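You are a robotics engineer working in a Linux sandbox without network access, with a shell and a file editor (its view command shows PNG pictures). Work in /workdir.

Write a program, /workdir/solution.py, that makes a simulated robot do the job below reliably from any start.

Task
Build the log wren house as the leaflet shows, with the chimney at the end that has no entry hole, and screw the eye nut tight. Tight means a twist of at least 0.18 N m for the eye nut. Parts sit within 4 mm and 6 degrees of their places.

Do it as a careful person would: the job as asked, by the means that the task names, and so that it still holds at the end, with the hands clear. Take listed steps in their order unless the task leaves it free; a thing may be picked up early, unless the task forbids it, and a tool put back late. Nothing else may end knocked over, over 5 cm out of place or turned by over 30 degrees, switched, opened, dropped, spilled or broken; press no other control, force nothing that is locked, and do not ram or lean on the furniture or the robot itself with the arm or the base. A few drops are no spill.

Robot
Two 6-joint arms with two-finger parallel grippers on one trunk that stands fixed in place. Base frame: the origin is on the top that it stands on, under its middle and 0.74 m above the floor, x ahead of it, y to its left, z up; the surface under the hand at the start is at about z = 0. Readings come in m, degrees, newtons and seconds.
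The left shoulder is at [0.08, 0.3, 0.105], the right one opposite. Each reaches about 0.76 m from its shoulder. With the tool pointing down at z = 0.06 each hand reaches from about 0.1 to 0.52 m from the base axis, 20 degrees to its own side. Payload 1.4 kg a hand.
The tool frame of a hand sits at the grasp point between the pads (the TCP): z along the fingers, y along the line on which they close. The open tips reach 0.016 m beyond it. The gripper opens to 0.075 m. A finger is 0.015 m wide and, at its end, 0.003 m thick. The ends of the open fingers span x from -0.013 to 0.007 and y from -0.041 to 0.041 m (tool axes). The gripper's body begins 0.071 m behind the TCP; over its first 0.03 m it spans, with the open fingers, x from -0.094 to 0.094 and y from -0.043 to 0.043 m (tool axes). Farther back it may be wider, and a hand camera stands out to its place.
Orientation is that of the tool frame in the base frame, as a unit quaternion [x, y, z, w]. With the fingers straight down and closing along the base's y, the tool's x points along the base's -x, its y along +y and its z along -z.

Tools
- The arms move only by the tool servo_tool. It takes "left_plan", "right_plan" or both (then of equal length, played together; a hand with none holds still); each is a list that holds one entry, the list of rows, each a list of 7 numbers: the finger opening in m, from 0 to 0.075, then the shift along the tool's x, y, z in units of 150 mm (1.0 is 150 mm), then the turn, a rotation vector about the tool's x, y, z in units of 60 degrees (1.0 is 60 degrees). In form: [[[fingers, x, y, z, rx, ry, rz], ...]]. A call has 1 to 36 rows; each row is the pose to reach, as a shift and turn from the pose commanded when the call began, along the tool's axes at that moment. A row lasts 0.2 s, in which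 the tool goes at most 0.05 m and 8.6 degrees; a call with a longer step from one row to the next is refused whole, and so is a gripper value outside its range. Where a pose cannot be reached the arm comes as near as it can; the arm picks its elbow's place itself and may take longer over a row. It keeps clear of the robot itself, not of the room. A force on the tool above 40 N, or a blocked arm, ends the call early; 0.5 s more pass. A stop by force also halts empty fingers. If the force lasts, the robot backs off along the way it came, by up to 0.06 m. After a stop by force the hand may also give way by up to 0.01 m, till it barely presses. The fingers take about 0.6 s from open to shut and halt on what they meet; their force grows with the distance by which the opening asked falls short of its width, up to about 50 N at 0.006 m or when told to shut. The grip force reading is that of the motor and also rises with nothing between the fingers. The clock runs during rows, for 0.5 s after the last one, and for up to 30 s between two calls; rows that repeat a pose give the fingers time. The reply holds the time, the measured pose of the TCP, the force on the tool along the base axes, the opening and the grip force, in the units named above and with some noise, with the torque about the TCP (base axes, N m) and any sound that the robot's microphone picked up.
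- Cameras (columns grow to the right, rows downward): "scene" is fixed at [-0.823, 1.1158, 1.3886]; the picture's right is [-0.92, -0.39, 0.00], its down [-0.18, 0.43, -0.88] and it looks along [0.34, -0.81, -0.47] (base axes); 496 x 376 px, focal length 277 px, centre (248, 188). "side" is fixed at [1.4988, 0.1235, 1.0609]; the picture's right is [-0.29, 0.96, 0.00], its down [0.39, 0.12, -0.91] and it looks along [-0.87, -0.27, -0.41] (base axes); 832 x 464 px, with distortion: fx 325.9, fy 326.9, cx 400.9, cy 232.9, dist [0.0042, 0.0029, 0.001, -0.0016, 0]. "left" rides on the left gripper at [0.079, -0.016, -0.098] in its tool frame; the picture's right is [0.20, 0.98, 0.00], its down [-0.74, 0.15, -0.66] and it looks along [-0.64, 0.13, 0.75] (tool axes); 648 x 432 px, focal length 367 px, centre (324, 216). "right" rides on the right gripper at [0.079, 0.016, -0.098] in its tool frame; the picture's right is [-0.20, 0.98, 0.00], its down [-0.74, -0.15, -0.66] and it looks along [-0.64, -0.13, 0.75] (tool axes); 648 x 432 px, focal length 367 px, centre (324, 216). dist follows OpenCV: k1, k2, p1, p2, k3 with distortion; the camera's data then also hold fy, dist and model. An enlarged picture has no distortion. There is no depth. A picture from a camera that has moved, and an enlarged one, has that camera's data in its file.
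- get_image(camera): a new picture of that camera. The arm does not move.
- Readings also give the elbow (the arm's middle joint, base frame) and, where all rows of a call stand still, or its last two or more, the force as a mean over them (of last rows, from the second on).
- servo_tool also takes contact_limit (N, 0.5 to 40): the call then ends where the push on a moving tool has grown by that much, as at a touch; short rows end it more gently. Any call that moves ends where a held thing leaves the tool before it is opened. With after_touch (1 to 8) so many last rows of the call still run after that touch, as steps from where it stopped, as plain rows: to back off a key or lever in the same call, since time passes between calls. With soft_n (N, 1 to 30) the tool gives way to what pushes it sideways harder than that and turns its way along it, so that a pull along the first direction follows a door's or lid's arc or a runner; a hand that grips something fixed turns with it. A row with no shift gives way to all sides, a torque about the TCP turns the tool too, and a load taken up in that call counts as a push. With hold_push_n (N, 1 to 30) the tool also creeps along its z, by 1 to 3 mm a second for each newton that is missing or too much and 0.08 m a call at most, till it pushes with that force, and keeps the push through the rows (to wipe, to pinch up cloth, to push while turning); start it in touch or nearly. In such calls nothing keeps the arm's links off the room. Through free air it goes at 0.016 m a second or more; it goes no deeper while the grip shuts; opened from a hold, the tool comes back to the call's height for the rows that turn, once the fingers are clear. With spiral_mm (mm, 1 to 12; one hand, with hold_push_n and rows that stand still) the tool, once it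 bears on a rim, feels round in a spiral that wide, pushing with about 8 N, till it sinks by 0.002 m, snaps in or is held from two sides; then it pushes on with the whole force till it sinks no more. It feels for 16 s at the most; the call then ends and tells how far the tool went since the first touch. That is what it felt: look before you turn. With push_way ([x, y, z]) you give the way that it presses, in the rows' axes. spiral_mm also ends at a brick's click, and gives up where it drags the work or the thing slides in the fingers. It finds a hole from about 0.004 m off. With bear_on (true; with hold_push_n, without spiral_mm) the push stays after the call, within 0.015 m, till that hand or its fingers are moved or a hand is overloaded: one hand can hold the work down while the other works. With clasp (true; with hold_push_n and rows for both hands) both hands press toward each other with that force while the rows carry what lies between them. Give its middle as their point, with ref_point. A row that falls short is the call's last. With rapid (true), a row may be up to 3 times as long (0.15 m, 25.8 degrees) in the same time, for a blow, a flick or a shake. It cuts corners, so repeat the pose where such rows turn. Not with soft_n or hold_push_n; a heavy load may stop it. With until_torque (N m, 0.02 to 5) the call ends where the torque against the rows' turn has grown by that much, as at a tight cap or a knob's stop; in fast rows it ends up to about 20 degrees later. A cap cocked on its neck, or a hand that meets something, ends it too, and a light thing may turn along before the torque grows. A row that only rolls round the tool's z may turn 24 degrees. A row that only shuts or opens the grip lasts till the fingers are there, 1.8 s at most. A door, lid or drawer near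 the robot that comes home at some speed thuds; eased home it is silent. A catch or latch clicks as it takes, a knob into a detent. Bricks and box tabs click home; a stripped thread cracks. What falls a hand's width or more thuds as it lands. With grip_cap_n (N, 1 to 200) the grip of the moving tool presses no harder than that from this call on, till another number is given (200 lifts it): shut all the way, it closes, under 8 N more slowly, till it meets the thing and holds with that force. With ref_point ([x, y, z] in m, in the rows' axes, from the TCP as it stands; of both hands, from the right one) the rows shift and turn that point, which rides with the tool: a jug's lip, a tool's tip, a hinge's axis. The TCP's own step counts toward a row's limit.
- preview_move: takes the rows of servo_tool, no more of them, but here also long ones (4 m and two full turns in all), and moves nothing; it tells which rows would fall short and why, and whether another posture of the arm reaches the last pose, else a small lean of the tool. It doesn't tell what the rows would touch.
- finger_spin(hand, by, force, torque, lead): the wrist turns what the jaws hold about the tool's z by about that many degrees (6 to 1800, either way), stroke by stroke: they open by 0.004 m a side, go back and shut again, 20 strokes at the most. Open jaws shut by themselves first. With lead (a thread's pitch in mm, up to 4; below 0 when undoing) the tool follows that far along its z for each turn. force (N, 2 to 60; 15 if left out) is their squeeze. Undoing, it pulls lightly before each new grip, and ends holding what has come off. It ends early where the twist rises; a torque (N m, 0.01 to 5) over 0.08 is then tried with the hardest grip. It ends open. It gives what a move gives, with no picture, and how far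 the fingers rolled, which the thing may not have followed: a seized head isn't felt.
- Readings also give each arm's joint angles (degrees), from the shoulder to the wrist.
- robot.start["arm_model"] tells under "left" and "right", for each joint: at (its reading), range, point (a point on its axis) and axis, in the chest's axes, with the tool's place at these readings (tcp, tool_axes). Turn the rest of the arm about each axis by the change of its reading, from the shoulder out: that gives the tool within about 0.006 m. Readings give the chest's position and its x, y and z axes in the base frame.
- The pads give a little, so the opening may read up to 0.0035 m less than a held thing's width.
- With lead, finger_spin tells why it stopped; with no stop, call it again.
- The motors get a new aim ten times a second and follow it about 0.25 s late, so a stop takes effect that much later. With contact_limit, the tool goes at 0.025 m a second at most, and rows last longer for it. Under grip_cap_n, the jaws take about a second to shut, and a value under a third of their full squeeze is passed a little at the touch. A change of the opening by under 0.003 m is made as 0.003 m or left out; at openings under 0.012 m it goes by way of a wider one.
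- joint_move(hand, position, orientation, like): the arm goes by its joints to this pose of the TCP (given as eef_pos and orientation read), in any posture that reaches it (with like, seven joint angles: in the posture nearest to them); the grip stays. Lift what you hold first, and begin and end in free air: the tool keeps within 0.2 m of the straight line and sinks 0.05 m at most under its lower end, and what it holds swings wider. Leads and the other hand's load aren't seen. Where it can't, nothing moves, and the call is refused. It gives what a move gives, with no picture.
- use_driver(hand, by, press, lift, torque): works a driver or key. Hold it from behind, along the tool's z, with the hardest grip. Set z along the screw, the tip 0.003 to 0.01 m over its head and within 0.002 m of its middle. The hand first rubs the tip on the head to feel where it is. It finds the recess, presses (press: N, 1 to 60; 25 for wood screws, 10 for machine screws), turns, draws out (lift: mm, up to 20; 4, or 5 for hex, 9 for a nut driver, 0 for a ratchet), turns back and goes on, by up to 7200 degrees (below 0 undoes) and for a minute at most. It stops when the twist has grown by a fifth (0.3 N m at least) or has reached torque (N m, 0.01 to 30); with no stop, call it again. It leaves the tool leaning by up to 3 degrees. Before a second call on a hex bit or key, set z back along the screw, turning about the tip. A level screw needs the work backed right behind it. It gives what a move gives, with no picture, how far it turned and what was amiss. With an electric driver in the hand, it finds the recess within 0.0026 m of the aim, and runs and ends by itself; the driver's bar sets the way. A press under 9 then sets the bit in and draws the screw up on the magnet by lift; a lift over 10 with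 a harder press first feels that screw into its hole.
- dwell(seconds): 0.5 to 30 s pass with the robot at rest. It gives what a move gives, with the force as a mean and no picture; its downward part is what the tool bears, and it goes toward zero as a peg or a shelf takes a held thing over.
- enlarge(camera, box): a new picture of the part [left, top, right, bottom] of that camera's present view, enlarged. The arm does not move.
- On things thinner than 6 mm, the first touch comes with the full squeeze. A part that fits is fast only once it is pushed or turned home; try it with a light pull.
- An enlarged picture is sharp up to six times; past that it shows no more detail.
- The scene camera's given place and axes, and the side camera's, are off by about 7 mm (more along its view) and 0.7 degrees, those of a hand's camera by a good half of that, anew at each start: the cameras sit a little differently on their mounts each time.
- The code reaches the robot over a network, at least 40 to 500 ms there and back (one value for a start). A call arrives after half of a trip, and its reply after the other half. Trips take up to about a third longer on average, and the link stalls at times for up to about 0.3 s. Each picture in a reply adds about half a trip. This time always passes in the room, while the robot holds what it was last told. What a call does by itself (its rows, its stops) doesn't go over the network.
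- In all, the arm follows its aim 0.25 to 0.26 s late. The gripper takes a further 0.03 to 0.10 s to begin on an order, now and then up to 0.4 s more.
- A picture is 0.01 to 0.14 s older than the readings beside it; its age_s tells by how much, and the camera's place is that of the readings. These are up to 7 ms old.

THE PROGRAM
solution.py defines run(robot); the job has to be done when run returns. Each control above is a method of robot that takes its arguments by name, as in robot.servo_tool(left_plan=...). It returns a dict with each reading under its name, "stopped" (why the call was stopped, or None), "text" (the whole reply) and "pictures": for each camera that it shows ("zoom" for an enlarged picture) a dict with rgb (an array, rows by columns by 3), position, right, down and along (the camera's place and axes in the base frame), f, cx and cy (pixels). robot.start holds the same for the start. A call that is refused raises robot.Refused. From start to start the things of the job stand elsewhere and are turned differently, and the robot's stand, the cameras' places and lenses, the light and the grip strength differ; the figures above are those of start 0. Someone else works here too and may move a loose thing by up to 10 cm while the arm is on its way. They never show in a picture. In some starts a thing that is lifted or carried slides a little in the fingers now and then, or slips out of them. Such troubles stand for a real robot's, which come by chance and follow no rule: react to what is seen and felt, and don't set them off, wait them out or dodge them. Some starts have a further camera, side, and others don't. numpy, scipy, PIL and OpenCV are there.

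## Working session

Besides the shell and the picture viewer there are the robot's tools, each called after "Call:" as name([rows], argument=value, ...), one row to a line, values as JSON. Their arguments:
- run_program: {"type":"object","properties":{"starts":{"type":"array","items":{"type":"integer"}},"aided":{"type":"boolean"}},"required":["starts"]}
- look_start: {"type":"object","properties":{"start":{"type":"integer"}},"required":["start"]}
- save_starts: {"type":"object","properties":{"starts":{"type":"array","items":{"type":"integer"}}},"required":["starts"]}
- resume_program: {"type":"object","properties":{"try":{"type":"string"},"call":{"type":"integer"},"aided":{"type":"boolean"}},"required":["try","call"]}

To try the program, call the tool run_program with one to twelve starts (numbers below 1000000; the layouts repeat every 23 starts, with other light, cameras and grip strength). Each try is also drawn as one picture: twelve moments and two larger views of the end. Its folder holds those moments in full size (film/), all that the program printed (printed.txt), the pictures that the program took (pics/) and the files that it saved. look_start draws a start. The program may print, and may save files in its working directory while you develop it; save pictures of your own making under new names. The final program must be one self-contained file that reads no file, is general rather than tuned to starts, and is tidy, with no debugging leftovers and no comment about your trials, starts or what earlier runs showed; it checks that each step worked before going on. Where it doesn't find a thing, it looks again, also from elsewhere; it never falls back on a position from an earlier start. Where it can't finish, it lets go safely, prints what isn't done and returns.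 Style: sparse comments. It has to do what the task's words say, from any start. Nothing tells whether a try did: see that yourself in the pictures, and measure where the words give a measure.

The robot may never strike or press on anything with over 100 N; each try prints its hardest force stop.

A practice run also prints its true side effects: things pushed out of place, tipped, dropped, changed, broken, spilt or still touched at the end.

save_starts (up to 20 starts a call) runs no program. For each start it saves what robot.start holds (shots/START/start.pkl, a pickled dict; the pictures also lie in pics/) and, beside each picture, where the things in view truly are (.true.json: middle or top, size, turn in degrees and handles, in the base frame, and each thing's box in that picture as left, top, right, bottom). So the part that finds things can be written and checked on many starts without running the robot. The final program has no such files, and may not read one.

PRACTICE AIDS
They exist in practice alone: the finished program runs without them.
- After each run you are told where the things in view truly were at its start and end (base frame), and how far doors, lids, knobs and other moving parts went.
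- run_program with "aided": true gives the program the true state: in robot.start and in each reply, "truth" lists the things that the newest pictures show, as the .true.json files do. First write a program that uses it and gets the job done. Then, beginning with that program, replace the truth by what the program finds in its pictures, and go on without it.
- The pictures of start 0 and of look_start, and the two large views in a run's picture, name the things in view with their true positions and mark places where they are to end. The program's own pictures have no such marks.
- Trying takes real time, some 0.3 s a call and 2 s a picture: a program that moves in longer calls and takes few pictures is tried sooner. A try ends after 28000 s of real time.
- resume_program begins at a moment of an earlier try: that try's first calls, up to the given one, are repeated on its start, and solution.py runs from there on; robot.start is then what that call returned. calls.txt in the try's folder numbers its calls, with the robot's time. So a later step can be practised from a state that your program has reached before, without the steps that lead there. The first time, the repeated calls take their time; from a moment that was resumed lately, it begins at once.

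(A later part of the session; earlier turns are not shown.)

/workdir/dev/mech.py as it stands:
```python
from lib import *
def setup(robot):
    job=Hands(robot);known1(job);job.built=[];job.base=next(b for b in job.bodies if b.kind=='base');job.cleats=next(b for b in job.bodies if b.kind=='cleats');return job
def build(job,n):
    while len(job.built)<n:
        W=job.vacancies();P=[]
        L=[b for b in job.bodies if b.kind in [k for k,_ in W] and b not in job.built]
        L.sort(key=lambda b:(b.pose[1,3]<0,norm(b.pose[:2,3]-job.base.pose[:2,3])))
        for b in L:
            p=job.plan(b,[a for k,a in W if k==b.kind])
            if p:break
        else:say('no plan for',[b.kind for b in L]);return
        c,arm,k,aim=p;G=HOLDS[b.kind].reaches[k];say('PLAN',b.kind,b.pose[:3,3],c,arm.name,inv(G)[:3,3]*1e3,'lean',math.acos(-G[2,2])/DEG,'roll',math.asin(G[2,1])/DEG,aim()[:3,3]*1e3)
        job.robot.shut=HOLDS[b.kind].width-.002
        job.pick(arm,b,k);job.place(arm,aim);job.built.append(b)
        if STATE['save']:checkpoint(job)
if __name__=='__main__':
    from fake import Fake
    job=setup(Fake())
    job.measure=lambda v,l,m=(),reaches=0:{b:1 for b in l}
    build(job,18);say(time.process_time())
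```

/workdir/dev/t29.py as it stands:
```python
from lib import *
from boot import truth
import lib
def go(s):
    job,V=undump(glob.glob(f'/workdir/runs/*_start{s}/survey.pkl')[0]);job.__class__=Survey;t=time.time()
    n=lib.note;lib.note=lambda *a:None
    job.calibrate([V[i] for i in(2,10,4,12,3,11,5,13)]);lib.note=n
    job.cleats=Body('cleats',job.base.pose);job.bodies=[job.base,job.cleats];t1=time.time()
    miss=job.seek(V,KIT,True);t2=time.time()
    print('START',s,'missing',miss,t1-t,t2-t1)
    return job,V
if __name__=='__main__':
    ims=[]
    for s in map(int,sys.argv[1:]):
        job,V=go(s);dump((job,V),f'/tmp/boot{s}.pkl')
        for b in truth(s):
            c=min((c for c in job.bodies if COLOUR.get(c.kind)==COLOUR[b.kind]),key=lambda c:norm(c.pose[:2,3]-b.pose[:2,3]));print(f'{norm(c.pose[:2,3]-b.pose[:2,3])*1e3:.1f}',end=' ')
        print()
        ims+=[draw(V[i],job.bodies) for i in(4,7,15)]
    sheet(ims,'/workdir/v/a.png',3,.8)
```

```bash
cd /workdir; wc -l src/*.py dev/lib.py dev/mech.py dev/fake.py dev/t29.py; cat src/a_geo.py src/b_shapes.py
```

```text
  158 src/a_geo.py
  253 src/b_shapes.py
  315 src/c_vision.py
  125 src/d_detect.py
  246 src/e_motion.py
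   64 src/f_look.py
  112 src/f_survey.py
  201 src/g_task.py
   64 dev/lib.py
   21 dev/mech.py
   26 dev/fake.py
   20 dev/t29.py
 1605 total
"""Builds the log wren house with two arms, guided by their hand cameras."""
import copy
import itertools
import math
from functools import partial

import cv2
import numpy as np
from scipy.linalg import block_diag
from scipy.spatial import ConvexHull
from scipy.spatial.transform import Rotation

MM = 0.001
DEG = math.pi / 180
EX, EY, EZ = np.eye(3)
DOWN = np.diag([-1.0, 1.0, -1.0])


# ---------------------------------------------------------------- geometry

def rot(v):
    return cv2.Rodrigues(np.array(v, float))[0]


def rotvec(R):
    return Rotation.from_matrix(R[:3, :3]).as_rotvec()


def about(axis, angle):
    """Rotation about a coordinate axis, for one angle or a stack of them."""
    c, s = np.cos(angle), np.sin(angle)
    R, i, j = np.zeros(np.shape(angle) + (3, 3)), (axis + 1) % 3, (axis + 2) % 3
    R[..., axis, axis], R[..., i, i], R[..., j, j], R[..., j, i], R[..., i, j] = 1, c, c, s, -s
    return R


def frame(R=np.eye(3), t=(0, 0, 0)):
    T = np.zeros(np.broadcast_shapes(np.shape(R)[:-2], np.shape(t)[:-1]) + (4, 4))
    T[..., :3, :3], T[..., :3, 3], T[..., 3, 3] = R, t, 1
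    return T


def shift(*t):
    return frame(t=t if len(t) == 3 else t[0])


def turn(v):
    return frame(rot(v))


def inv(T):
    return frame(T[:3, :3].T, -T[:3, :3].T @ T[:3, 3])


def put(T, points):
    """Points moved by a pose; a stack of poses gives a stack of results."""
    t = T[..., :3, 3] if np.ndim(points) == 1 or T.ndim == 2 else T[..., None, :3, 3]
    return np.asarray(points) @ np.swapaxes(T[..., :3, :3], -1, -2) + t


def unit(v):
    v = np.asarray(v, float)
    return v / np.maximum(np.linalg.norm(v, axis=-1, keepdims=True), 1e-12)


def norm(v):
    return np.linalg.norm(v, axis=-1)


def cross(a, b):
    return np.stack([a[..., 1] * b[..., 2] - a[..., 2] * b[..., 1],
                     a[..., 2] * b[..., 0] - a[..., 0] * b[..., 2],
                     a[..., 0] * b[..., 1] - a[..., 1] * b[..., 0]], -1)


def wrap(a, period=2 * math.pi):
    return (a + period / 2) % period - period / 2


def yaw_of(T):
    return math.atan2(T[1, 0], T[0, 0])


def flat(x, y, yaw, z=0.0):
    return frame(about(2, yaw), np.stack(np.broadcast_arrays(x, y, z), -1))


def blend(A, B, t):
    R = rot(t * rotvec(B[:3, :3] @ A[:3, :3].T)) @ A[:3, :3]
    return frame(R, A[:3, 3] + t * (B[:3, 3] - A[:3, 3]))


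def gap(A, B):
    return norm(A[:3, 3] - B[:3, 3]), norm(rotvec(A[:3, :3] @ B[:3, :3].T))


def twists(T):
    """Base-frame twists of small shifts along and turns about the axes of T."""
    R = T[:3, :3]
    return np.block([[R, cross(T[:3, 3], R.T).T], [np.zeros((3, 3)), R]])


# ---------------------------------------------------------------- kinematics

UPPER, FORE, FORE_UP, WRIST = 0.264, 0.245, 0.060, 0.074
TCP_FROM_WRIST = np.array([0.044, 0.0, 0.1662])
TOOL_AHEAD = np.array([[0, 0, 1], [0, 1, 0], [-1, 0, 0]], float)


def joint_limits(side):
    base = (-173, 148) if side > 0 else (-148, 173)
    return np.array([base, (-88, 118), (2, 175), (-88, 88), (-88, 88), (-118, 118)]).T * DEG


def forward(side, q):
    """Tool pose, and a point and the axis of each joint."""
    q = np.moveaxis(q, -1, 0)
    R1 = about(2, q[0])
    R3 = R1 @ about(1, q[1] + q[2] - math.pi / 2)
    R4 = R3 @ about(1, q[3])
    R5 = R4 @ about(2, q[4])
    R = R5 @ about(0, q[5]) @ TOOL_AHEAD
    p1 = R1[..., 2] * 0.105 + (0.06, 0.3 * side, 0)
    p2 = p1 + R1[..., 0] * 0.02
    p3 = p2 + UPPER * (R1 @ about(1, q[1]))[..., 2]
    p4 = p3 + R3 @ (FORE, 0, FORE_UP)
    p5 = p4 + WRIST * R4[..., 0]
    axes = np.stack([R1[..., 2], R1[..., 1], R1[..., 1], R1[..., 1], R4[..., 2], R5[..., 0]], -2)
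    return frame(R, p5 + R @ TCP_FROM_WRIST), np.stack([p1, p2, p3, p4, p5, p5], -2), axes


def inverse(side, T):
    """Joint angles for one tool pose or a stack of them; NaN where out of reach."""
    R = T[..., :3, :3]
    w = T[..., :3, 3] - R @ TCP_FROM_WRIST - (0.06, 0.3 * side, 0.105)
    q1 = np.arctan2(w[..., 1], w[..., 0])
    c, s = np.cos(q1), np.sin(q1)
    out = R[..., 0, 2] * c + R[..., 1, 2] * s
    across = R[..., 1, :] * c[..., None] - R[..., 0, :] * s[..., None]
    pitch = wrap(np.arctan2(-R[..., 2, 2], out) - 1) + 1
    q5 = np.arcsin(np.clip(across[..., 2], -1, 1))
    q6 = np.arctan2(across[..., 0], across[..., 1])
    r = np.hypot(w[..., 0], w[..., 1]) - 0.02 - WRIST * np.cos(pitch)
    z = w[..., 2] + WRIST * np.sin(pitch)
    d, fore = np.hypot(r, z), math.hypot(FORE, FORE_UP)
    with np.errstate(invalid="ignore"):
        q2 = np.arctan2(r, z) - np.arccos((UPPER ** 2 + d * d - fore ** 2) / (2 * UPPER * d))
        q3 = np.arccos((d * d - UPPER ** 2 - fore ** 2) / (2 * UPPER * fore)) + math.atan2(FORE_UP, FORE)
    return np.stack([q1, q2, q3, pitch - q2 - q3 + math.pi / 2, q5, q6], -1)


def leeway(side, q):
    """Angle left to the nearest joint limit; the elbow is kept off its straight line."""
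    low, high = joint_limits(side)
    low[2] = 24 * DEG
    return np.nan_to_num(np.minimum(q - low, high - q).min(-1), nan=-1.0)


# ---------------------------------------------------------------- shapes of the parts

class Shape:
    """Convex pieces and marked lines (mm), sampled along their edges."""

    def __init__(self, pieces, marks=(), step=2.0):
        self.pieces = [np.array(p, float) * MM for p in pieces]
        self.planes, edges = [], []
        for k, V in enumerate(self.pieces):
            hull = ConvexHull(V)
            eq = hull.equations
            self.planes.append(eq[np.unique(eq.round(5) + 0.0, axis=0, return_index=True)[1]])
            for i, corners in enumerate(hull.simplices):
                for n, j in enumerate(hull.neighbors[i]):
                    if j > i and eq[i, :3] @ eq[j, :3] < 0.99999:
                        edges.append((*V[np.delete(corners, n)], eq[i, :3], eq[j, :3], k))
        for line, normal in marks:
            line = np.array(line, float) * MM
            edges += [(a, b, unit(normal), unit(normal), -1) for a, b in zip(line, line[1:])]
        a, b, n1, n2, owner = map(np.array, zip(*edges))
        count = np.ceil(norm(b - a) / (step * MM) - 1e-6).astype(int)
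        e = np.repeat(np.arange(len(a)), count)
        t = np.concatenate([(np.arange(n) + 0.5) / n for n in count])
        points = a[e] + t[:, None] * (b - a)[e]
        keep = np.ones(len(e), bool)
        for k, planes in enumerate(self.planes):
            buried = (points @ planes[:, :3].T + planes[:, 3]).max(1) < 2e-5
            keep &= ~buried | (owner[e] == k) | (owner[e] < 0)
        e = e[keep]
        self.points, self.along, self.n1, self.n2 = points[keep], unit(b - a)[e], n1[e], n2[e]
        self.crease = ((n1 * n2).sum(1) < 0.55)[e] | (owner[e] < 0)
        self.length = (norm(b - a) / count)[e]
        self.corners = np.vstack(self.pieces)
        self.low, self.high = self.corners.min(0), self.corners.max(0)
        self.middle = (self.low + self.high) / 2
        self.radius = norm(self.corners - self.middle).max()
        self.balls = self.points[np.unique((self.points / (9 * MM)).round(), axis=0, return_index=True)[1]]
        self.bounds = np.c_[np.r_[np.eye(3), -np.eye(3)], np.r_[-self.high, self.low]]
        random = np.random.default_rng(0)
        some = np.searchsorted(np.cumsum(self.length), (np.arange(64) + random.random(64)) / 64 * self.length.sum())
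        centres = np.array([p.mean(0) for p in self.pieces])[np.maximum(owner[e][some], 0)]
        skin, outward = self.points[some], unit(self.n1 + self.n2)[some]
        core = skin - 1.2 * MM * outward + (centres - skin) * 0.7 * random.random((64, 1)) ** 3
        self.probes = np.r_[core, skin + 7 * MM * outward]

    def distance(self, points, within):
        """Lower bound of each point's distance, tight for those within the given ones; negative inside."""
        d = np.abs(points - self.middle) - (self.high - self.low) / 2
        d = norm(np.maximum(d, 0)) + np.minimum(d.max(-1), 0)
        near = d < within
        if near.any():
            exact = np.min([(points[near] @ p[:, :3].T + p[:, 3]).max(-1) for p in self.planes], axis=0)
            d[near] = np.maximum(d[near], exact)
        return d


def box(x, y, z):
    spans = [(-v / 2, v / 2) if np.isscalar(v) else v for v in (x, y, z)]
    return np.array(list(itertools.product(*spans)), float)


def circle(radius, n=16):
    t = np.arange(n + 1) * 2 * math.pi / n
    return radius * np.c_[np.cos(t), np.sin(t)]


def prism(outline, axis, *levels):
    return np.vstack([np.insert(np.array(outline, float), axis, v, axis=1) for v in levels])


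def lathe(*rings):
    return np.vstack([prism(circle(r)[:-1], 2, z) for r, z in rings])


def square(side):
    return side / 2 * np.array([(-1, -1), (1, -1), (1, 1), (-1, 1), (-1, -1)])


DIM = dict(
    log_l=80, log_w=10.35, log_h=10.55, log_e=2.42, notch_c=55, notch_w=22.5, floor=5.35,
    base_x=84.65, base_y=84.55, base_z=14.9, sill_z=16.6, sill_c=55, rod_r=2.8, rod_z=180, washer=8,
    cleat_l=59.4, cleat_w=13.7, cleat_z=7.5, cleat_x=85.9, cleat_y=85.9,
    gable_l=79.6, gable_t=10.25, eave=12.4, apex=68.25, gable_n=5.5, gable_c=55, gable_w=22.5,
    peg_s=59.2, peg_r=3.05, peg_l=11.2, entry_z=30.7, entry_r=13.9,
    roof_l=90, roof_w=52.55, roof_t=5.6, handle_l=79.4, handle_w=13.5, handle_z=21.5, handle_y=0,
    hole_c=55.1, hole_y=0, hole_r=3.9,
    ridge_l=92.7, ridge_w=20.6, ridge_h=19.1, ridge_v=12.6, ridge_f=18.3, ridge_r=3.7, stub_x=58, stub_w=9.7,
    stub_z=31, chimney_w=24.3, chimney_h=33.3, flue=11.2,
    collar_r=10.5, collar_h=10.9, ring_z=26.45, ring_r=13.45, wire=3.1,
    fz0=14, fz1=-12.4, fz2=-38, fz3=-54.6, fx0=6.3, fx4=6.6, fb0=-4.3, fb1=-30.3, fb2=-50, fi0=-0.4, fi4=3.6,
    fo0=2.9, fo1=7.5, fo2=18.1, fo3=25)


def log_pieces(d, bottom=None):
    def outline(z):
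        y = d["log_w"] * np.maximum(1 - np.abs(z / d["log_h"]) ** d["log_e"], 0) ** (1 / d["log_e"])
        return np.r_[np.c_[y, z], np.c_[-y, z]]
    half = np.r_[0.45 * d["floor"], d["floor"], d["log_h"] * np.array([0.68, 0.82, 0.92, 0.98, 1.0])]
    z = np.r_[0.0, half, -half] if bottom is None else np.r_[half, bottom]
    full, band = outline(z), outline(z[np.abs(z) <= d["floor"]])
    inner, outer = d["notch_c"] - d["notch_w"] / 2, d["notch_c"] + d["notch_w"] / 2
    pieces, marks, w = [prism(full, 0, -inner, inner)], [], outline(half[1:2])[0, 0]
    for s in (1, -1):
        pieces += [prism(band, 0, s * inner, s * outer), prism(full, 0, s * outer, s * d["log_l"])]
        for x, up in itertools.product((inner, outer), (1, -1) if bottom is None else (1,)):
            marks.append(([(s * x, -w, up * d["floor"]), (s * x, w, up * d["floor"])], EZ * up))
    return pieces, marks


def base_pieces(d):
    pieces = [box(2 * d["base_x"], 2 * d["base_y"], (0, d["base_z"])),
              lathe((d["rod_r"], d["base_z"]), (d["rod_r"], d["rod_z"] - 1.5), (d["rod_r"] - 1, d["rod_z"]))]
    marks = [(prism(circle(d["washer"]), 2, d["base_z"] + 1), EZ)]
    for s in (1, -1):
        at = np.array([0, s * d["sill_c"], d["sill_z"]])
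        sill, lines = log_pieces(d, bottom=d["base_z"] - d["sill_z"])
        pieces += [p + at for p in sill]
        marks += [(line + at, normal) for line, normal in lines]
    return pieces, marks


def plate_pieces(d):
    return base_pieces(d)[0][:1] + cleat_pieces(d)[0], []


def cleat_pieces(d):
    out, z = np.array([0, d["cleat_w"]]), (0, d["cleat_z"])
    return [p for s in (1, -1) for p in (box(s * (d["cleat_x"] + out), d["cleat_l"], z),
                                         box(d["cleat_l"], s * (d["cleat_y"] + out), z))], []


def gable_pieces(d, entry):
    end, n, t = d["gable_l"], d["gable_n"], d["gable_t"]
    inner, outer = d["gable_c"] - d["gable_w"] / 2, d["gable_c"] + d["gable_w"] / 2
    slope = math.atan2(d["apex"] - d["eave"], end)
    pieces = [prism([(-end, n), (end, n), (end, d["eave"]), (0, d["apex"]), (-end, d["eave"])], 1, -t, t),
              box(2 * inner, 2 * t, (0, n))]
    marks = []
    for s in (1, -1):
        peg = lathe((d["peg_r"], 0), (d["peg_r"], d["peg_l"] - 0.8), (d["peg_r"] - 0.8, d["peg_l"]))
        pieces += [box((s * outer, s * end), 2 * t, (0, n)),
                   (peg + EX * s * d["peg_s"]) @ rot(EY * s * slope).T + EZ * d["apex"]]
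        if entry:
            marks.append((prism(circle(d["entry_r"], 24) + (0, d["entry_z"]), 1, s * t), EY * s))
    return pieces, marks


def roof_pieces(d):
    w, z = d["handle_w"] / 2, d["handle_z"]
    section = np.array([(s * y, h) for s in (1, -1) for y, h in ((w, d["roof_t"]), (w, z - 2), (w - 2, z))])
    handle = prism(section + (d["handle_y"], 0), 0, -d["handle_l"] / 2, d["handle_l"] / 2)
    holes = [(prism(circle(d["hole_r"]) + (s * d["hole_c"], d["hole_y"]), 2, d["roof_t"]), EZ) for s in (1, -1)]
    return [box(2 * d["roof_l"], 2 * d["roof_w"], (0, d["roof_t"])), handle], holes


def ridge_pieces(d):
    w, h = d["ridge_w"], d["ridge_h"]
    halves = [prism([(0, d["ridge_v"]), (s * d["ridge_f"], 0), (s * w, 0), (s * w, h), (0, h)],
                    0, -d["ridge_l"], d["ridge_l"]) for s in (1, -1)]
    stub = box(d["stub_w"], d["stub_w"], (h, d["stub_z"])) + EX * d["stub_x"]
    return halves + [stub], [(prism(circle(d["ridge_r"]), 2, h), EZ)]


def chimney_pieces(d):
    w, h = d["chimney_w"], d["chimney_h"]
    return [box(w, w, (0, h))], [(prism(square(d["flue"]), 2, z), EZ * s) for z, s in ((0, -1), (h, 1))]


def nut_pieces(d):
    r, h = d["collar_r"], d["collar_h"]
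    wire = circle(d["wire"], 12)[:-1]
    hoops = [np.c_[c * (d["ring_r"] + wire[:, 0]), wire[:, 1], d["ring_z"] + s * (d["ring_r"] + wire[:, 0])]
             for c, s in circle(1)]
    collar = lathe((r - 0.8, 0), (r, 0.8), (r, h - 0.8), (r - 0.8, h))
    return [collar] + [np.r_[a, b] for a, b in zip(hoops, hoops[1:])], [(prism(circle(3.3), 2, 0), -EZ)]


def finger_pieces(d, side):
    def section(z, back, outer):
        t = (d["fz0"] - z) / 78
        front, inner = d["fx0"] + t * (d["fx4"] - d["fx0"]), d["fi0"] + t * (d["fi4"] - d["fi0"])
        return box((back, front), (side * inner, side * outer), (z, z))
    levels = [section(d["fz0"], d["fb0"], d["fo0"]), section(d["fz1"], d["fb1"], d["fo1"]),
              section(d["fz2"], d["fb2"], d["fo2"]), section(d["fz3"], -94, d["fo3"]), section(-62, -94, d["fo3"])]
    return [np.r_[a, b] for a, b in zip(levels, levels[1:])], []


def robot_pieces(d):
    mast = [lathe((24, 0), (24, 700)), lathe((58, 0), (58, 22))]
    return mast + [box((-40, 48), (s * 205, s * 395), (0, 22)) + EX * 60 for s in (1, -1)], []


def leaflet_pieces(d):
    return [prism([(0, 0), (168, 0), (168, 262)], 1, -206, 206)], []


def unseen_pieces(d):
    """Where things may stand before the table has been looked at."""
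    return [box((0, 750), 940, (0, 60)), box((260, 360), 100, (0, 185)), box((570, 800), 600, (0, 270))], []


BUILD = dict(leaflet=leaflet_pieces, unseen=unseen_pieces, palm=lambda d: ([box((-95, 10), 128, (-86, -61))], []), stand=robot_pieces,
             finger1=lambda d: finger_pieces(d, 1), finger2=lambda d: finger_pieces(d, -1),
             log=log_pieces, base=base_pieces, plate=plate_pieces, cleats=cleat_pieces, roof=roof_pieces, ridge=ridge_pieces,
             plain=lambda d: gable_pieces(d, False), entry=lambda d: gable_pieces(d, True),
             chimney=chimney_pieces, nut=nut_pieces)
SHAPES = {kind: Shape(*build(DIM), step=1.0 if kind in ("nut", "chimney") else 2.0)
          for kind, build in BUILD.items()}


def finger_balls():
    balls = []
    for z in (14.2, 10, 5, 0, -6, -12, -19, -27, -37, -50):
        back, inner, outer = (np.interp(z, (-55, -38, -12, 14), v) for v in (
            (-94, -52, -30.5, -4.5), (3, 2, 1, 0), (25, 18, 7.5, 3)))
        r = (outer - inner) / 2 + 0.3
        count = int((7 - back) / max(5, 1.6 * r)) + 1
        balls += [(x, (inner + outer) / 2, z, r) for x in np.linspace(back + r, 7 - r, count)]
    return np.array(balls) * MM


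FINGER_BALLS = finger_balls()
PALM_BALLS = np.array([(x, y, -74, 14) for x in np.linspace(-84, -3, 6) for y in (-31, -10, 10, 31)]) * MM
WRIST_BALLS = np.array([(-44, 0, z, 31) for z in (-100, -130, -160, -185)] + [(-80, 0, -95, 19), (85, -16, -108, 17)]
                       + [(x, -0.15 * x - 3, 0.1 * x - 118, 7) for x in range(-8, 70, 12)]) * MM


def hand_balls(opening):
    finger = FINGER_BALLS + (0, opening / 2, 0, 0)
    return np.r_[finger, finger * (1, -1, 1, 1), PALM_BALLS]


def fold_gap(side, T, points):
    """How far the hand is from where the robot's own guard halts it before its shoulder and upper arm."""
    shoulder, elbow = points[:, 1], points[:, 2]
    core = np.stack([shoulder - 0.05 * EZ] + [shoulder + t * (elbow - shoulder) for t in (0, 0.15, 0.3, 0.45)], 1)
    core = (core - T[:, None, :3, 3]) @ T[:, :3, :3] / MM
    boxes = ((-81, -61, -200), (5, 61, -47)), ((-5, -43, -60), (5, 43, 11))
    gaps = [norm(core - np.clip(core, *b)) for b in boxes] + [norm(core - (81, -16 * side, -108)) - 17]
    return (np.min(gaps, axis=0) - (50, 54, 53, 45, 50)).min(1) * MM


def arm_balls(side, T, points, axes):
    """Centres and radii of balls that cover an arm behind its fingers."""
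    shoulder, elbow, wrist, hand = (points[..., k, :] for k in (1, 2, 3, 4))
    motor = hand + 0.062 * axes[..., 4, :]
    links = [(motor, 0.04), (motor + 0.3 * (wrist - hand), 0.042), (wrist, 0.043), (elbow, 0.06)]
    links += [(elbow + t * (wrist - elbow), 0.044) for t in (0.2, 0.4, 0.6, 0.8)]
    links += [(shoulder + t * (elbow - shoulder), 0.05) for t in (0.3, 0.55, 0.8)]
    centres = np.concatenate([put(T, WRIST_BALLS[:, :3] * (1, side, 1)), np.stack([c for c, _ in links], -2)], -2)
    return centres, np.r_[WRIST_BALLS[:, 3], [r for _, r in links]]
```

```bash
cd /workdir; cat src/c_vision.py src/d_detect.py
```

```text
# ---------------------------------------------------------------- poses as unknowns

class Var:
    """Unknown numbers with a Gaussian prior."""

    def __init__(self, sigma, mean=None):
        self.info = np.diag(np.array(sigma, float) ** -2)
        self.mean = np.zeros(len(sigma)) if mean is None else np.array(mean, float)
        self.x, self.covariance = self.mean.copy(), np.linalg.inv(self.info)

    def commit(self):
        self.mean, self.info = self.x.copy(), np.linalg.inv(self.covariance)


def nudge(x):
    return frame(rot(x[3:]), x[:3])


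class ArmModel:
    """How the true hand and its camera differ from the readings: joint zeros, sag, foot and mount."""
    UNITS = np.r_[[DEG] * 12, [MM] * 3, [DEG] * 3, [MM] * 3, [DEG] * 3]
    USUAL = np.r_[0, 0.5, 0, 1, 0, 0, 0, 0.9, 0.7, 2.9, 3.7, 0, 7, 0, -1, 0, -1, 0, np.zeros(6)]
    SPREAD = np.r_[0.8, 0.7, 0.5, 2, 1.7, 3.5, 0.01, 0.4, 0.4, 0.8, 0.8, 0.01, 12, 8, 2, 0.3, 0.5, 0.01,
                   4, 4, 4, 0.3, 0.3, 0.3]

    def __init__(self, side):
        self.side, self.foot = side, shift(0.06, 0.3 * side, 0)
        right, along = unit([0.2030 * side, 0.9792, 0]), unit([-0.6430, 0.1333 * side, 0.7542])
        self.camera = frame(np.c_[right, np.cross(along, right), along], (0.0786, -0.0163 * side, -0.098))
        self.var = Var(self.SPREAD * self.UNITS, self.USUAL * self.UNITS)
        # With the fingers down, the grasp point is read to within a few millimetres.
        for x, y in ((0.25, 0.1), (0.42, 0.1), (0.25, 0.4), (0.42, 0.4)):
            T = frame(DOWN, (x, y * side, 0.06))
            J = Stance(self, inverse(side, T), 0).state()[1][self.var]
            J = (J[:3] + np.cross(J[3:].T, T[:3, 3]).T) / (np.array([[4], [7], [2.5]]) * MM)
            self.var.info += J.T @ J

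    def bend(self, q):
        """Each joint's lever under the hand's weight, and its error."""
        T, points, axes = forward(self.side, q)
        lever = -cross(axes, put(T, (-0.03, 0, -0.09))[..., None, :] - points)[..., 2]
        return lever, np.array([0, 0, 0, 0.1, 0.09, 0]) * DEG * np.tanh(lever / 0.013)

    def stand(self):
        return self.foot @ nudge(self.var.x[12:18]) @ inv(self.foot)

    def error(self, q):
        lever, play = self.bend(q)
        return self.var.x[:6] + self.var.x[6:12] * lever + play

    def chain(self, q, error=None):
        B = self.stand()
        T, points, axes = forward(self.side, q + (self.error(q) if error is None else error))
        return B @ T, put(B, points), axes @ B[:3, :3].T

    def joints(self, T):
        """Readings at which the true tool stands at T."""
        q = inverse(self.side, inv(self.stand()) @ T)
        return q - self.error(q - self.var.x[:6])

    def eye(self):
        return self.camera @ nudge(self.var.x[18:])


class Stance:
    """One arm at rest at given readings."""

    def __init__(self, model, q, opening, slack=0.1):
        self.model, self.q, self.opening = model, q, opening
        self.slack = Var(np.array([1, 0.7, 0.7, 1, 1, 1]) * slack * DEG)
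        self.lever, self.play = model.bend(q)

    def chain(self):
        x = self.model.var.x
        return self.model.chain(self.q, x[:6] + x[6:12] * self.lever + self.play + self.slack.x)

    def state(self):
        T, points, axes = self.chain()
        J = np.r_[cross(points, axes).T, axes.T]
        return T, {self.model.var: np.c_[J, J * self.lever, twists(self.model.foot), np.zeros((6, 6))], self.slack: J}

    def camera(self):
        T, links = self.state()
        T = T @ self.model.eye()
        links[self.model.var][:, 18:] = twists(T)
        return T, links


class Body:
    """A part; its pose is given in the base frame, or in the tool frame of the arm that holds it."""

    def __init__(self, kind, pose, holder=None):
        self.kind, self.shape, self.holder = kind, SHAPES[kind], holder
        self.set(pose)

    def set(self, pose, shift_mm=0.01, turn_deg=0.01):
        self.origin = pose.copy()
        self.var = Var(np.r_[np.ones(3) * shift_mm * MM, np.ones(3) * turn_deg * DEG])

    def loosen(self, shift_mm, turn_deg):
        self.set(self.pose, shift_mm, turn_deg)

    def slide(self, shift_mm, tilt_deg=0.3):
        """Lets it shift and turn on the table, however it lies."""
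        self.loosen([shift_mm, shift_mm, 0.3], [tilt_deg, tilt_deg, shift_mm * MM / self.shape.radius / DEG])
        R = block_diag(self.origin[:3, :3], self.origin[:3, :3])
        self.var.info = R.T @ self.var.info @ R

    @property
    def pose(self):
        return self.origin @ nudge(self.var.x)

    def state(self, stances):
        T, links = (np.eye(4), {}) if self.holder is None else stances[self.holder].state()
        T = T @ self.pose
        return T, {**links, self.var: twists(T)}


class Finger(Body):
    def __init__(self, holder, sign):
        super().__init__("finger1" if sign > 0 else "finger2", np.eye(4), holder)
        self.sign = sign

    def state(self, stances):
        T, links = stances[self.holder].state()
        return T @ shift(0, self.sign * stances[self.holder].opening / 2, 0), links


# ---------------------------------------------------------------- fitting edges

class View:
    """A hand camera's picture, with the stances of both arms."""

    def __init__(self, picture, side, stances):
        picture = picture or dict(rgb=None, f=366.9, cx=324, cy=216)
        self.rgb, self.side, self.stances = picture["rgb"], side, stances
        self.f, self.centre = picture["f"], np.array([picture["cx"], picture["cy"]]) - 0.5
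        self.size = np.array((648, 432) if self.rgb is None else self.rgb.shape[1::-1])

    def camera(self):
        return self.stances[self.side].camera()

    def project(self, C, points):
        local = (points - C[:3, 3]) @ C[:3, :3]
        depth = np.where(local[..., 2:] > 0.01, local[..., 2:], np.nan)
        return np.nan_to_num(local[..., :2] / depth * self.f + self.centre, nan=-1e4), local

    def within(self, uv, margin=2):
        return ((uv > margin) & (uv < self.size - 1 - margin)).all(-1)

    def sample(self, uv):
        return cv2.remap(self.rgb, uv.astype(np.float32), None, cv2.INTER_LINEAR, borderMode=cv2.BORDER_REPLICATE)


def pierces(planes, points, eye, grow):
    """Which of the sight lines from the points to the eye pass through a convex piece."""
    a = points @ planes[:, :3].T + planes[:, 3] - grow
    b = planes[:, :3] @ eye + planes[:, 3] - grow
    t = a / np.where(np.abs(a - b) < 1e-12, 1e-12, a - b)
    enter = np.where(a > 0, np.where(b > 0, 2.0, t), 0.0).max(1)
    leave = np.where((a <= 0) & (b > 0), t, 1.0).min(1)
    return enter < leave


class Blockers:
    """What may hide an edge in a view: the bodies, both hands and the other arm."""

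    def __init__(self, view, bodies):
        self.eye = view.camera()[0][:3, 3]
        solids = [(b.shape, b.state(view.stances)[0], -0.15 * MM) for b in bodies]
        balls = [(0.06, 0.3 * side, z, 0.05) for side in (1, -1) for z in (0.04, 0.11)]
        for side, stance in view.stances.items():
            T, points, axes = stance.chain()
            solids.append((SHAPES["palm"], T, 0.0))
            if not any(isinstance(b, Finger) for b in bodies):
                solids += [(f.shape, f.state(view.stances)[0], 1.2 * MM) for f in (Finger(side, 1), Finger(side, -1))]
            balls += list(np.column_stack(arm_balls(side, T, points, axes))[-4 if side == view.side else 0:])
        self.centres, self.radii = np.array(balls)[:, :3], np.array(balls)[:, 3]
        solids.append((SHAPES["stand"], np.eye(4), 0.0))
        self.solids = [(shape, inv(T), grow) for shape, T, grow in solids]

    def hide(self, points):
        ray = points - self.eye
        to_ball = self.centres - self.eye
        t = np.clip(ray @ to_ball.T / (ray * ray).sum(1, keepdims=True), 0, 1)
        out = (norm(t[..., None] * ray[:, None] - to_ball) < self.radii + 3 * MM).any(1)
        for shape, Ti, grow in self.solids:
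            p, e = put(Ti, points), put(Ti, self.eye)
            near = np.flatnonzero(pierces(shape.bounds, p, e, max(grow, 0)) & ~out)
            for planes in shape.planes:
                if len(near):
                    hit = pierces(planes, p[near], e, grow)
                    out[near[hit]] = True
                    near = near[~hit]
        return out


class Edges:
    """The visible edge points of one body in one view, and the picture's edges near them."""

    def __init__(self, view, body, blockers, reach, limit=400):
        self.view, self.body = view, body
        shape, T, C = body.shape, body.state(view.stances)[0], view.camera()[0]
        sight = unit(put(inv(T), C[:3, 3]) - shape.points)
        f1, f2 = (sight * shape.n1).sum(1), (sight * shape.n2).sum(1)
        rim = f1 * f2 < 0
        i = np.flatnonzero(rim | (shape.crease & (np.minimum(f1, f2) > 0.12)))
        world = put(T, shape.points[i])
        uv, local = view.project(C, world)
        ok = view.within(uv, 4)
        if ok.any():
            ok[ok] = ~blockers.hide(world[ok])
        i, uv, local = i[ok], uv[ok], local[ok]
        d = shape.along[i] @ (C[:3, :3].T @ T[:3, :3]).T
        tangent = d[:, :2] - local[:, :2] * d[:, 2:] / local[:, 2:]
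        pixels = norm(tangent) * shape.length[i] * view.f / local[:, 2]
        share = np.minimum(pixels / max(4.0, pixels.sum() / limit), 1) * (norm(tangent) > 0.15)
        ok = np.diff(np.floor(np.r_[0, np.cumsum(share)] + 1e-6)) > 0
        self.index, self.uv, self.tangent = i[ok], uv[ok], unit(tangent[ok])
        self.points, self.rim, self.count = shape.points[self.index], rim[self.index], int(ok.sum())
        self.normal = self.tangent[:, ::-1] * (1, -1)
        if self.count:
            self.scale = view.f / np.median(local[ok, 2])
            self.reach = int(np.clip(reach * self.scale, 3, 60))
            self.search()

    def search(self):
        steps = np.arange(-self.reach - 4, self.reach + 5)
        grid = self.uv[:, None] + steps[None, :, None] * self.normal[:, None]
        rgb = np.mean([self.view.sample(grid + k * self.tangent[:, None]) for k in (-2, -1, 0, 1, 2)], axis=0)
        colour = np.log(rgb + 12) @ np.array([[0.3, 2.5, 0], [0.55, -2.5, 1.2], [0.15, 0, -1.2]])
        slope = (colour[:, 2:] - colour[:, :-2]) / 2
        size = norm(slope)
        sharp = norm(slope[:, 3:-3] - 0.35 * (slope[:, 6:] + slope[:, :-6]))
        left, mid, right = size[:, 2:-4], size[:, 3:-3], size[:, 4:-2]
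        peak = (mid >= left) & (mid > right) & self.view.within(grid[:, 4:-4], 1)
        strength = np.where(peak, np.minimum(sharp, mid), 0)
        best = np.argsort(-strength, axis=1)[:, :5]
        place = steps[4:-4] + 0.5 * (left - right) / np.minimum(left - 2 * mid + right, -1e-9)
        self.found = np.take_along_axis(place, best, 1)
        strength = np.take_along_axis(strength, best, 1)
        self.weight = strength ** 2 / (strength ** 2 + 0.03 ** 2)
        self.weight *= np.sqrt(strength / np.maximum(strength[:, :1], 1e-6))

    def linear(self, T, C):
        """Each point's present offset along its normal (pixels) and its gradient by the body's twist."""
        world = put(T, self.points)
        uv, local = self.view.project(C, world)
        g = np.c_[self.normal, -(self.normal * local[:, :2]).sum(1) / local[:, 2]] * self.view.f / local[:, 2:]
        g = g @ C[:3, :3].T
        return ((uv - self.uv) * self.normal).sum(1), np.c_[g, cross(world, g)]

    def match(self, offset, sigma):
        miss = self.found - offset[:, None]
        w = self.weight * np.exp(-0.5 * (miss / sigma) ** 2)
        total = w.sum(1)
        return (w * miss).sum(1) / np.maximum(total, 1e-9), total / (total + 0.15)

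    def agreement(self, sigma=1.2):
        offset = self.linear(self.body.state(self.view.stances)[0], self.view.camera()[0])[0]
        return (self.weight * np.exp(-0.5 * ((self.found - offset[:, None]) / sigma) ** 2)).max(1)


def linearise(edges, columns, size):
    cameras, out = {}, []
    for e in edges:
        if e.view not in cameras:
            cameras[e.view] = e.view.camera()
        C, moves_camera = cameras[e.view]
        T, moves_body = e.body.state(e.view.stances)
        A = np.zeros((6, size))
        for links, sign in ((moves_body, 1), (moves_camera, -1)):
            for var, J in links.items():
                if var in columns:
                    A[:, columns[var]] += sign * J
        out.append((e, *e.linear(T, C), A))
    return out


def fit(views, bodies, free, others=(), reaches=(3.0, 1.2)):
    """Moves the free unknowns until the bodies' edges lie on those of the pictures."""
    ends = np.cumsum([len(v.x) for v in free])
    columns = {v: slice(end - len(v.x), end) for v, end in zip(free, ends)}
    prior, mean = block_diag(*[v.info for v in free]), np.concatenate([v.mean for v in free])
    edges = []
    for reach in reaches:
        edges = []
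        for view in views:
            blockers = Blockers(view, [*bodies, *others])
            edges += [e for e in (Edges(view, b, blockers, reach * MM) for b in bodies) if e.count > 3]
        for part in (0.5, 0.4, 0.3, 0.22, 0.15, 0.1, 0.07, 0.0):
            x = np.concatenate([v.x for v in free])
            H, g = prior.copy(), prior @ (mean - x)
            for e, offset, J, A in linearise(edges, columns, ends[-1]):
                sigma = max(0.8, 0.2 * MM * e.scale, part * e.reach)
                miss, w = e.match(offset, sigma)
                w = w / (2 * max(1.0, 0.5 * sigma)) ** 2
                used = np.flatnonzero(A.any(0))
                A = A[:, used]
                H[np.ix_(used, used)] += A.T @ ((J.T * w) @ J) @ A
                g[used] += A.T @ (J.T @ (w * miss))
            step = np.linalg.solve(H, g)
            for v in free:
                v.x = v.x + step[columns[v]]
    covariance = np.linalg.inv(H)
    for v in free:
        v.covariance = covariance[columns[v], columns[v]]
    return edges




def agreement(edges, body=None):
    """The share of a body's outline, or of all, that the pictures bear out."""
    return np.concatenate([e.agreement() for e in edges if body in (e.body, None)] + [np.zeros(12)]).mean()
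# ---------------------------------------------------------------- finding parts by colour and outline

TABLE = np.array([(-0.03, -0.48), (0.78, 0.48)])
COLOUR = dict(base="wood", log="wood", ridge="wood", plain="red", entry="red", roof="green", nut="brass",
              chimney="stone", leaflet="paper")
# Roll and pitch (degrees) with which each kind can lie on the table; the usual one first.
RESTS = dict(log=[(0, 0)], plain=[(0, 0), (90, 0)], entry=[(0, 0), (90, 0)], roof=[(0, 0), (161, 0)],
             ridge=[(0, 0), (90, 0), (180, -4.5)], chimney=[(0, 0), (90, 0)], nut=[(103, 0), (0, 0)], leaflet=[(0, 0)])
TWINS = dict(log=[EX * math.pi / 2], ridge=[EZ * math.pi])


def ramp(x, low, high):
    return np.clip((x - low) / (high - low), 0, 1)


def chroma(rgb):
    """Redness, yellowness and brightness as logarithms."""
    mix = np.array([[1, 0, 0.3], [-1, 1, 0.5], [0, -1, 0.2]], np.float32)
    return np.log(cv2.GaussianBlur(rgb.astype(np.float32), (0, 0), 0.9) + 3) @ mix


def ground(view, pixels, height=0.0):
    """Where the sight lines of pixels meet a level plane."""
    C = view.camera()[0]
    rays = np.insert((pixels - view.centre) / view.f, 2, 1, axis=-1) @ C[:3, :3].T
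    return C[:3, 3] + rays * ((C[2, 3] - height) / np.maximum(-rays[..., 2], 0.05))[..., None]


def uncovered(view, bodies, stride=4):
    """The pixels in which only the table and unknown things should show."""
    size = view.size // stride
    points = ground(view, (np.mgrid[:size[0], :size[1]].T.reshape(-1, 2) + 0.5) * stride - 0.5)
    free = ((points[:, :2] > TABLE[0]) & (points[:, :2] < TABLE[1])).all(1)
    free[free] = ~Blockers(view, bodies).hide(points[free])
    free = cv2.resize(free.reshape(size[::-1]).astype(np.float32), tuple(view.size.tolist()))
    return (cv2.erode(free, np.ones((5, 5))) > 0.7) & (view.rgb.max(2) > 14)


def table_colour(views):
    samples = np.concatenate([chroma(v.rgb)[uncovered(v, []) & (np.abs(v.rgb[..., 0] - 168.0) < 78)][::7] for v in views])
    hue = samples[:, 0] - 0.55 * samples[:, 1]
    counts, bins = np.histogram(hue[samples[:, 1] > np.percentile(samples[:, 1], 20)], 100, (-0.5, 0.5))
    mode = bins[np.convolve(counts, np.hanning(9), "same").argmax()]
    return np.median(samples[np.abs(hue - mode) < 0.04], axis=0)


def likeness(rgb, table, colour):
    """How much each pixel has a part's colour, from 0 to 1."""
    red, yellow, bright = np.moveaxis(chroma(rgb) - table, 2, 0)
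    hue = red - 0.55 * yellow
    if colour == "wood":
        return ramp(hue, 0.035, 0.105) * ramp(cv2.dilate(hue, np.ones((5, 5))), 0.55, 0.4)
    if colour == "red":
        return ramp(hue, 0.28, 0.42)
    if colour == "green":
        return ramp(red, -0.22, -0.36) * ramp(hue, -0.1, -0.2) * ramp(rgb[..., 0], 235, 215)
    if colour == "brass":
        return cv2.dilate(ramp(yellow - 1.5 * hue, 0.3, 0.55) * ramp(hue, 0.03, -0.03) * ramp(yellow, 0.1, 0.25), np.ones((3, 3)))
    if colour == "paper":
        return ramp(yellow, -0.13, -0.23)
    around = cv2.medianBlur(((bright + 3) * 50).clip(0, 255).astype(np.uint8), 121) / 50 - 3
    return ramp(around - bright - 2.5 * yellow, 0.4, 0.7) * ramp(yellow, 0, -0.08) * ramp(np.abs(hue), 0.16, 0.08)


def resting(kind, roll, pitch):
    """The pose in which a part lies with its middle over the origin."""
    shape, T = SHAPES[kind], turn(EY * pitch * DEG) @ turn(EX * roll * DEG)
    return shift(*-put(T, shape.middle)[:2], -put(T, shape.corners)[:, 2].min()) @ T


class Clues:
    """Where some views show a colour that no known body accounts for."""

    def __init__(self, views, tables, bodies, colour):
        self.views = views
        self.maps = [((2 * likeness(v.rgb, tables[v.side], colour) - 1) * uncovered(v, bodies)).astype(np.float32)
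                     for v in views]

    def explain(self, body):
        for view, field in zip(self.views, self.maps):
            C = view.camera()[0]
            for piece in body.shape.pieces:
                uv = view.project(C, put(body.pose, piece))[0]
                if uv.min() > -5e3:
                    outline = cv2.convexHull(uv.round().astype(np.int32))
                    cv2.fillConvexPoly(field, outline, 0.0)
                    cv2.polylines(field, [outline], True, 0.0, 4)

    def weigh(self, shape, poses):
        """Evidence for each pose: the colour on the shape, less that just round it."""
        points, total = put(poses, shape.probes).astype(np.float32), np.zeros(len(poses))
        for view, field in zip(self.views, self.maps):
            uv = view.project(view.camera()[0].astype(np.float32), points)[0].astype(np.float32)
            on, off = np.split(cv2.remap(field, uv, None, cv2.INTER_LINEAR), 2, axis=1)
            total += on.mean(1) - 0.7 * np.maximum(off, 0).mean(1)
        return total

    def climb(self, shape, poses, freedom, sizes, random, keep=40):
        """Improves the best of the poses by random shifts and turns in the given freedoms."""
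        for size in sizes:
            poses = poses[np.argsort(-self.weigh(shape, poses))[:keep]]
            steps = random.normal(size=(len(poses), 12, 6)) * freedom * size * MM
            steps[:, 0] = 0
            R = Rotation.from_rotvec(steps[..., 3:].reshape(-1, 3) / shape.radius).as_matrix().reshape(-1, 12, 3, 3)
            middle = put(poses, shape.middle)[:, None]
            tries = frame(R, middle + steps[..., :3] - (R @ middle[..., None])[..., 0]) @ poses[:, None]
            best = self.weigh(shape, tries.reshape(-1, 4, 4)).reshape(-1, 12).argmax(1)
            poses, keep = tries[np.arange(len(poses)), best], max(6, int(keep * 0.7))
        evidence = self.weigh(shape, poses)
        return poses[evidence.argmax()], evidence.max()

    def guess(self, kind, rest, random, count=1200):
        """The likeliest pose of a part that lies in the given way, and the evidence for it."""
        shape, lying = SHAPES[kind], resting(kind, *rest)
        inner = put(lying, np.split(shape.probes, 2)[0])
        spots = [ground(v, np.argwhere(cv2.erode(field, np.ones((3, 3))) > 0.4)[::3, ::-1], inner[:, 2].mean())
                 for v, field in zip(self.views, self.maps)]
        spots = np.concatenate(spots)
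        if not len(spots):
            return lying, 0.0
        cells = np.unique((spots[:, :2] / (6 * MM)).round(), axis=0) * 6 * MM
        at, anchors = random.choice(cells, count), 0.7 * random.choice(inner, count) * (1, 1, 0)
        poses = flat(*at.T, random.uniform(0, 2 * math.pi, count)) @ frame(t=-anchors) @ lying
        size = min(1.0, shape.radius / 0.06)
        return self.climb(shape, poses, (1, 1, 0, 0, 0, 1), np.array([10, 8, 6, 4, 3, 2, 1.2]) * size, random)
```

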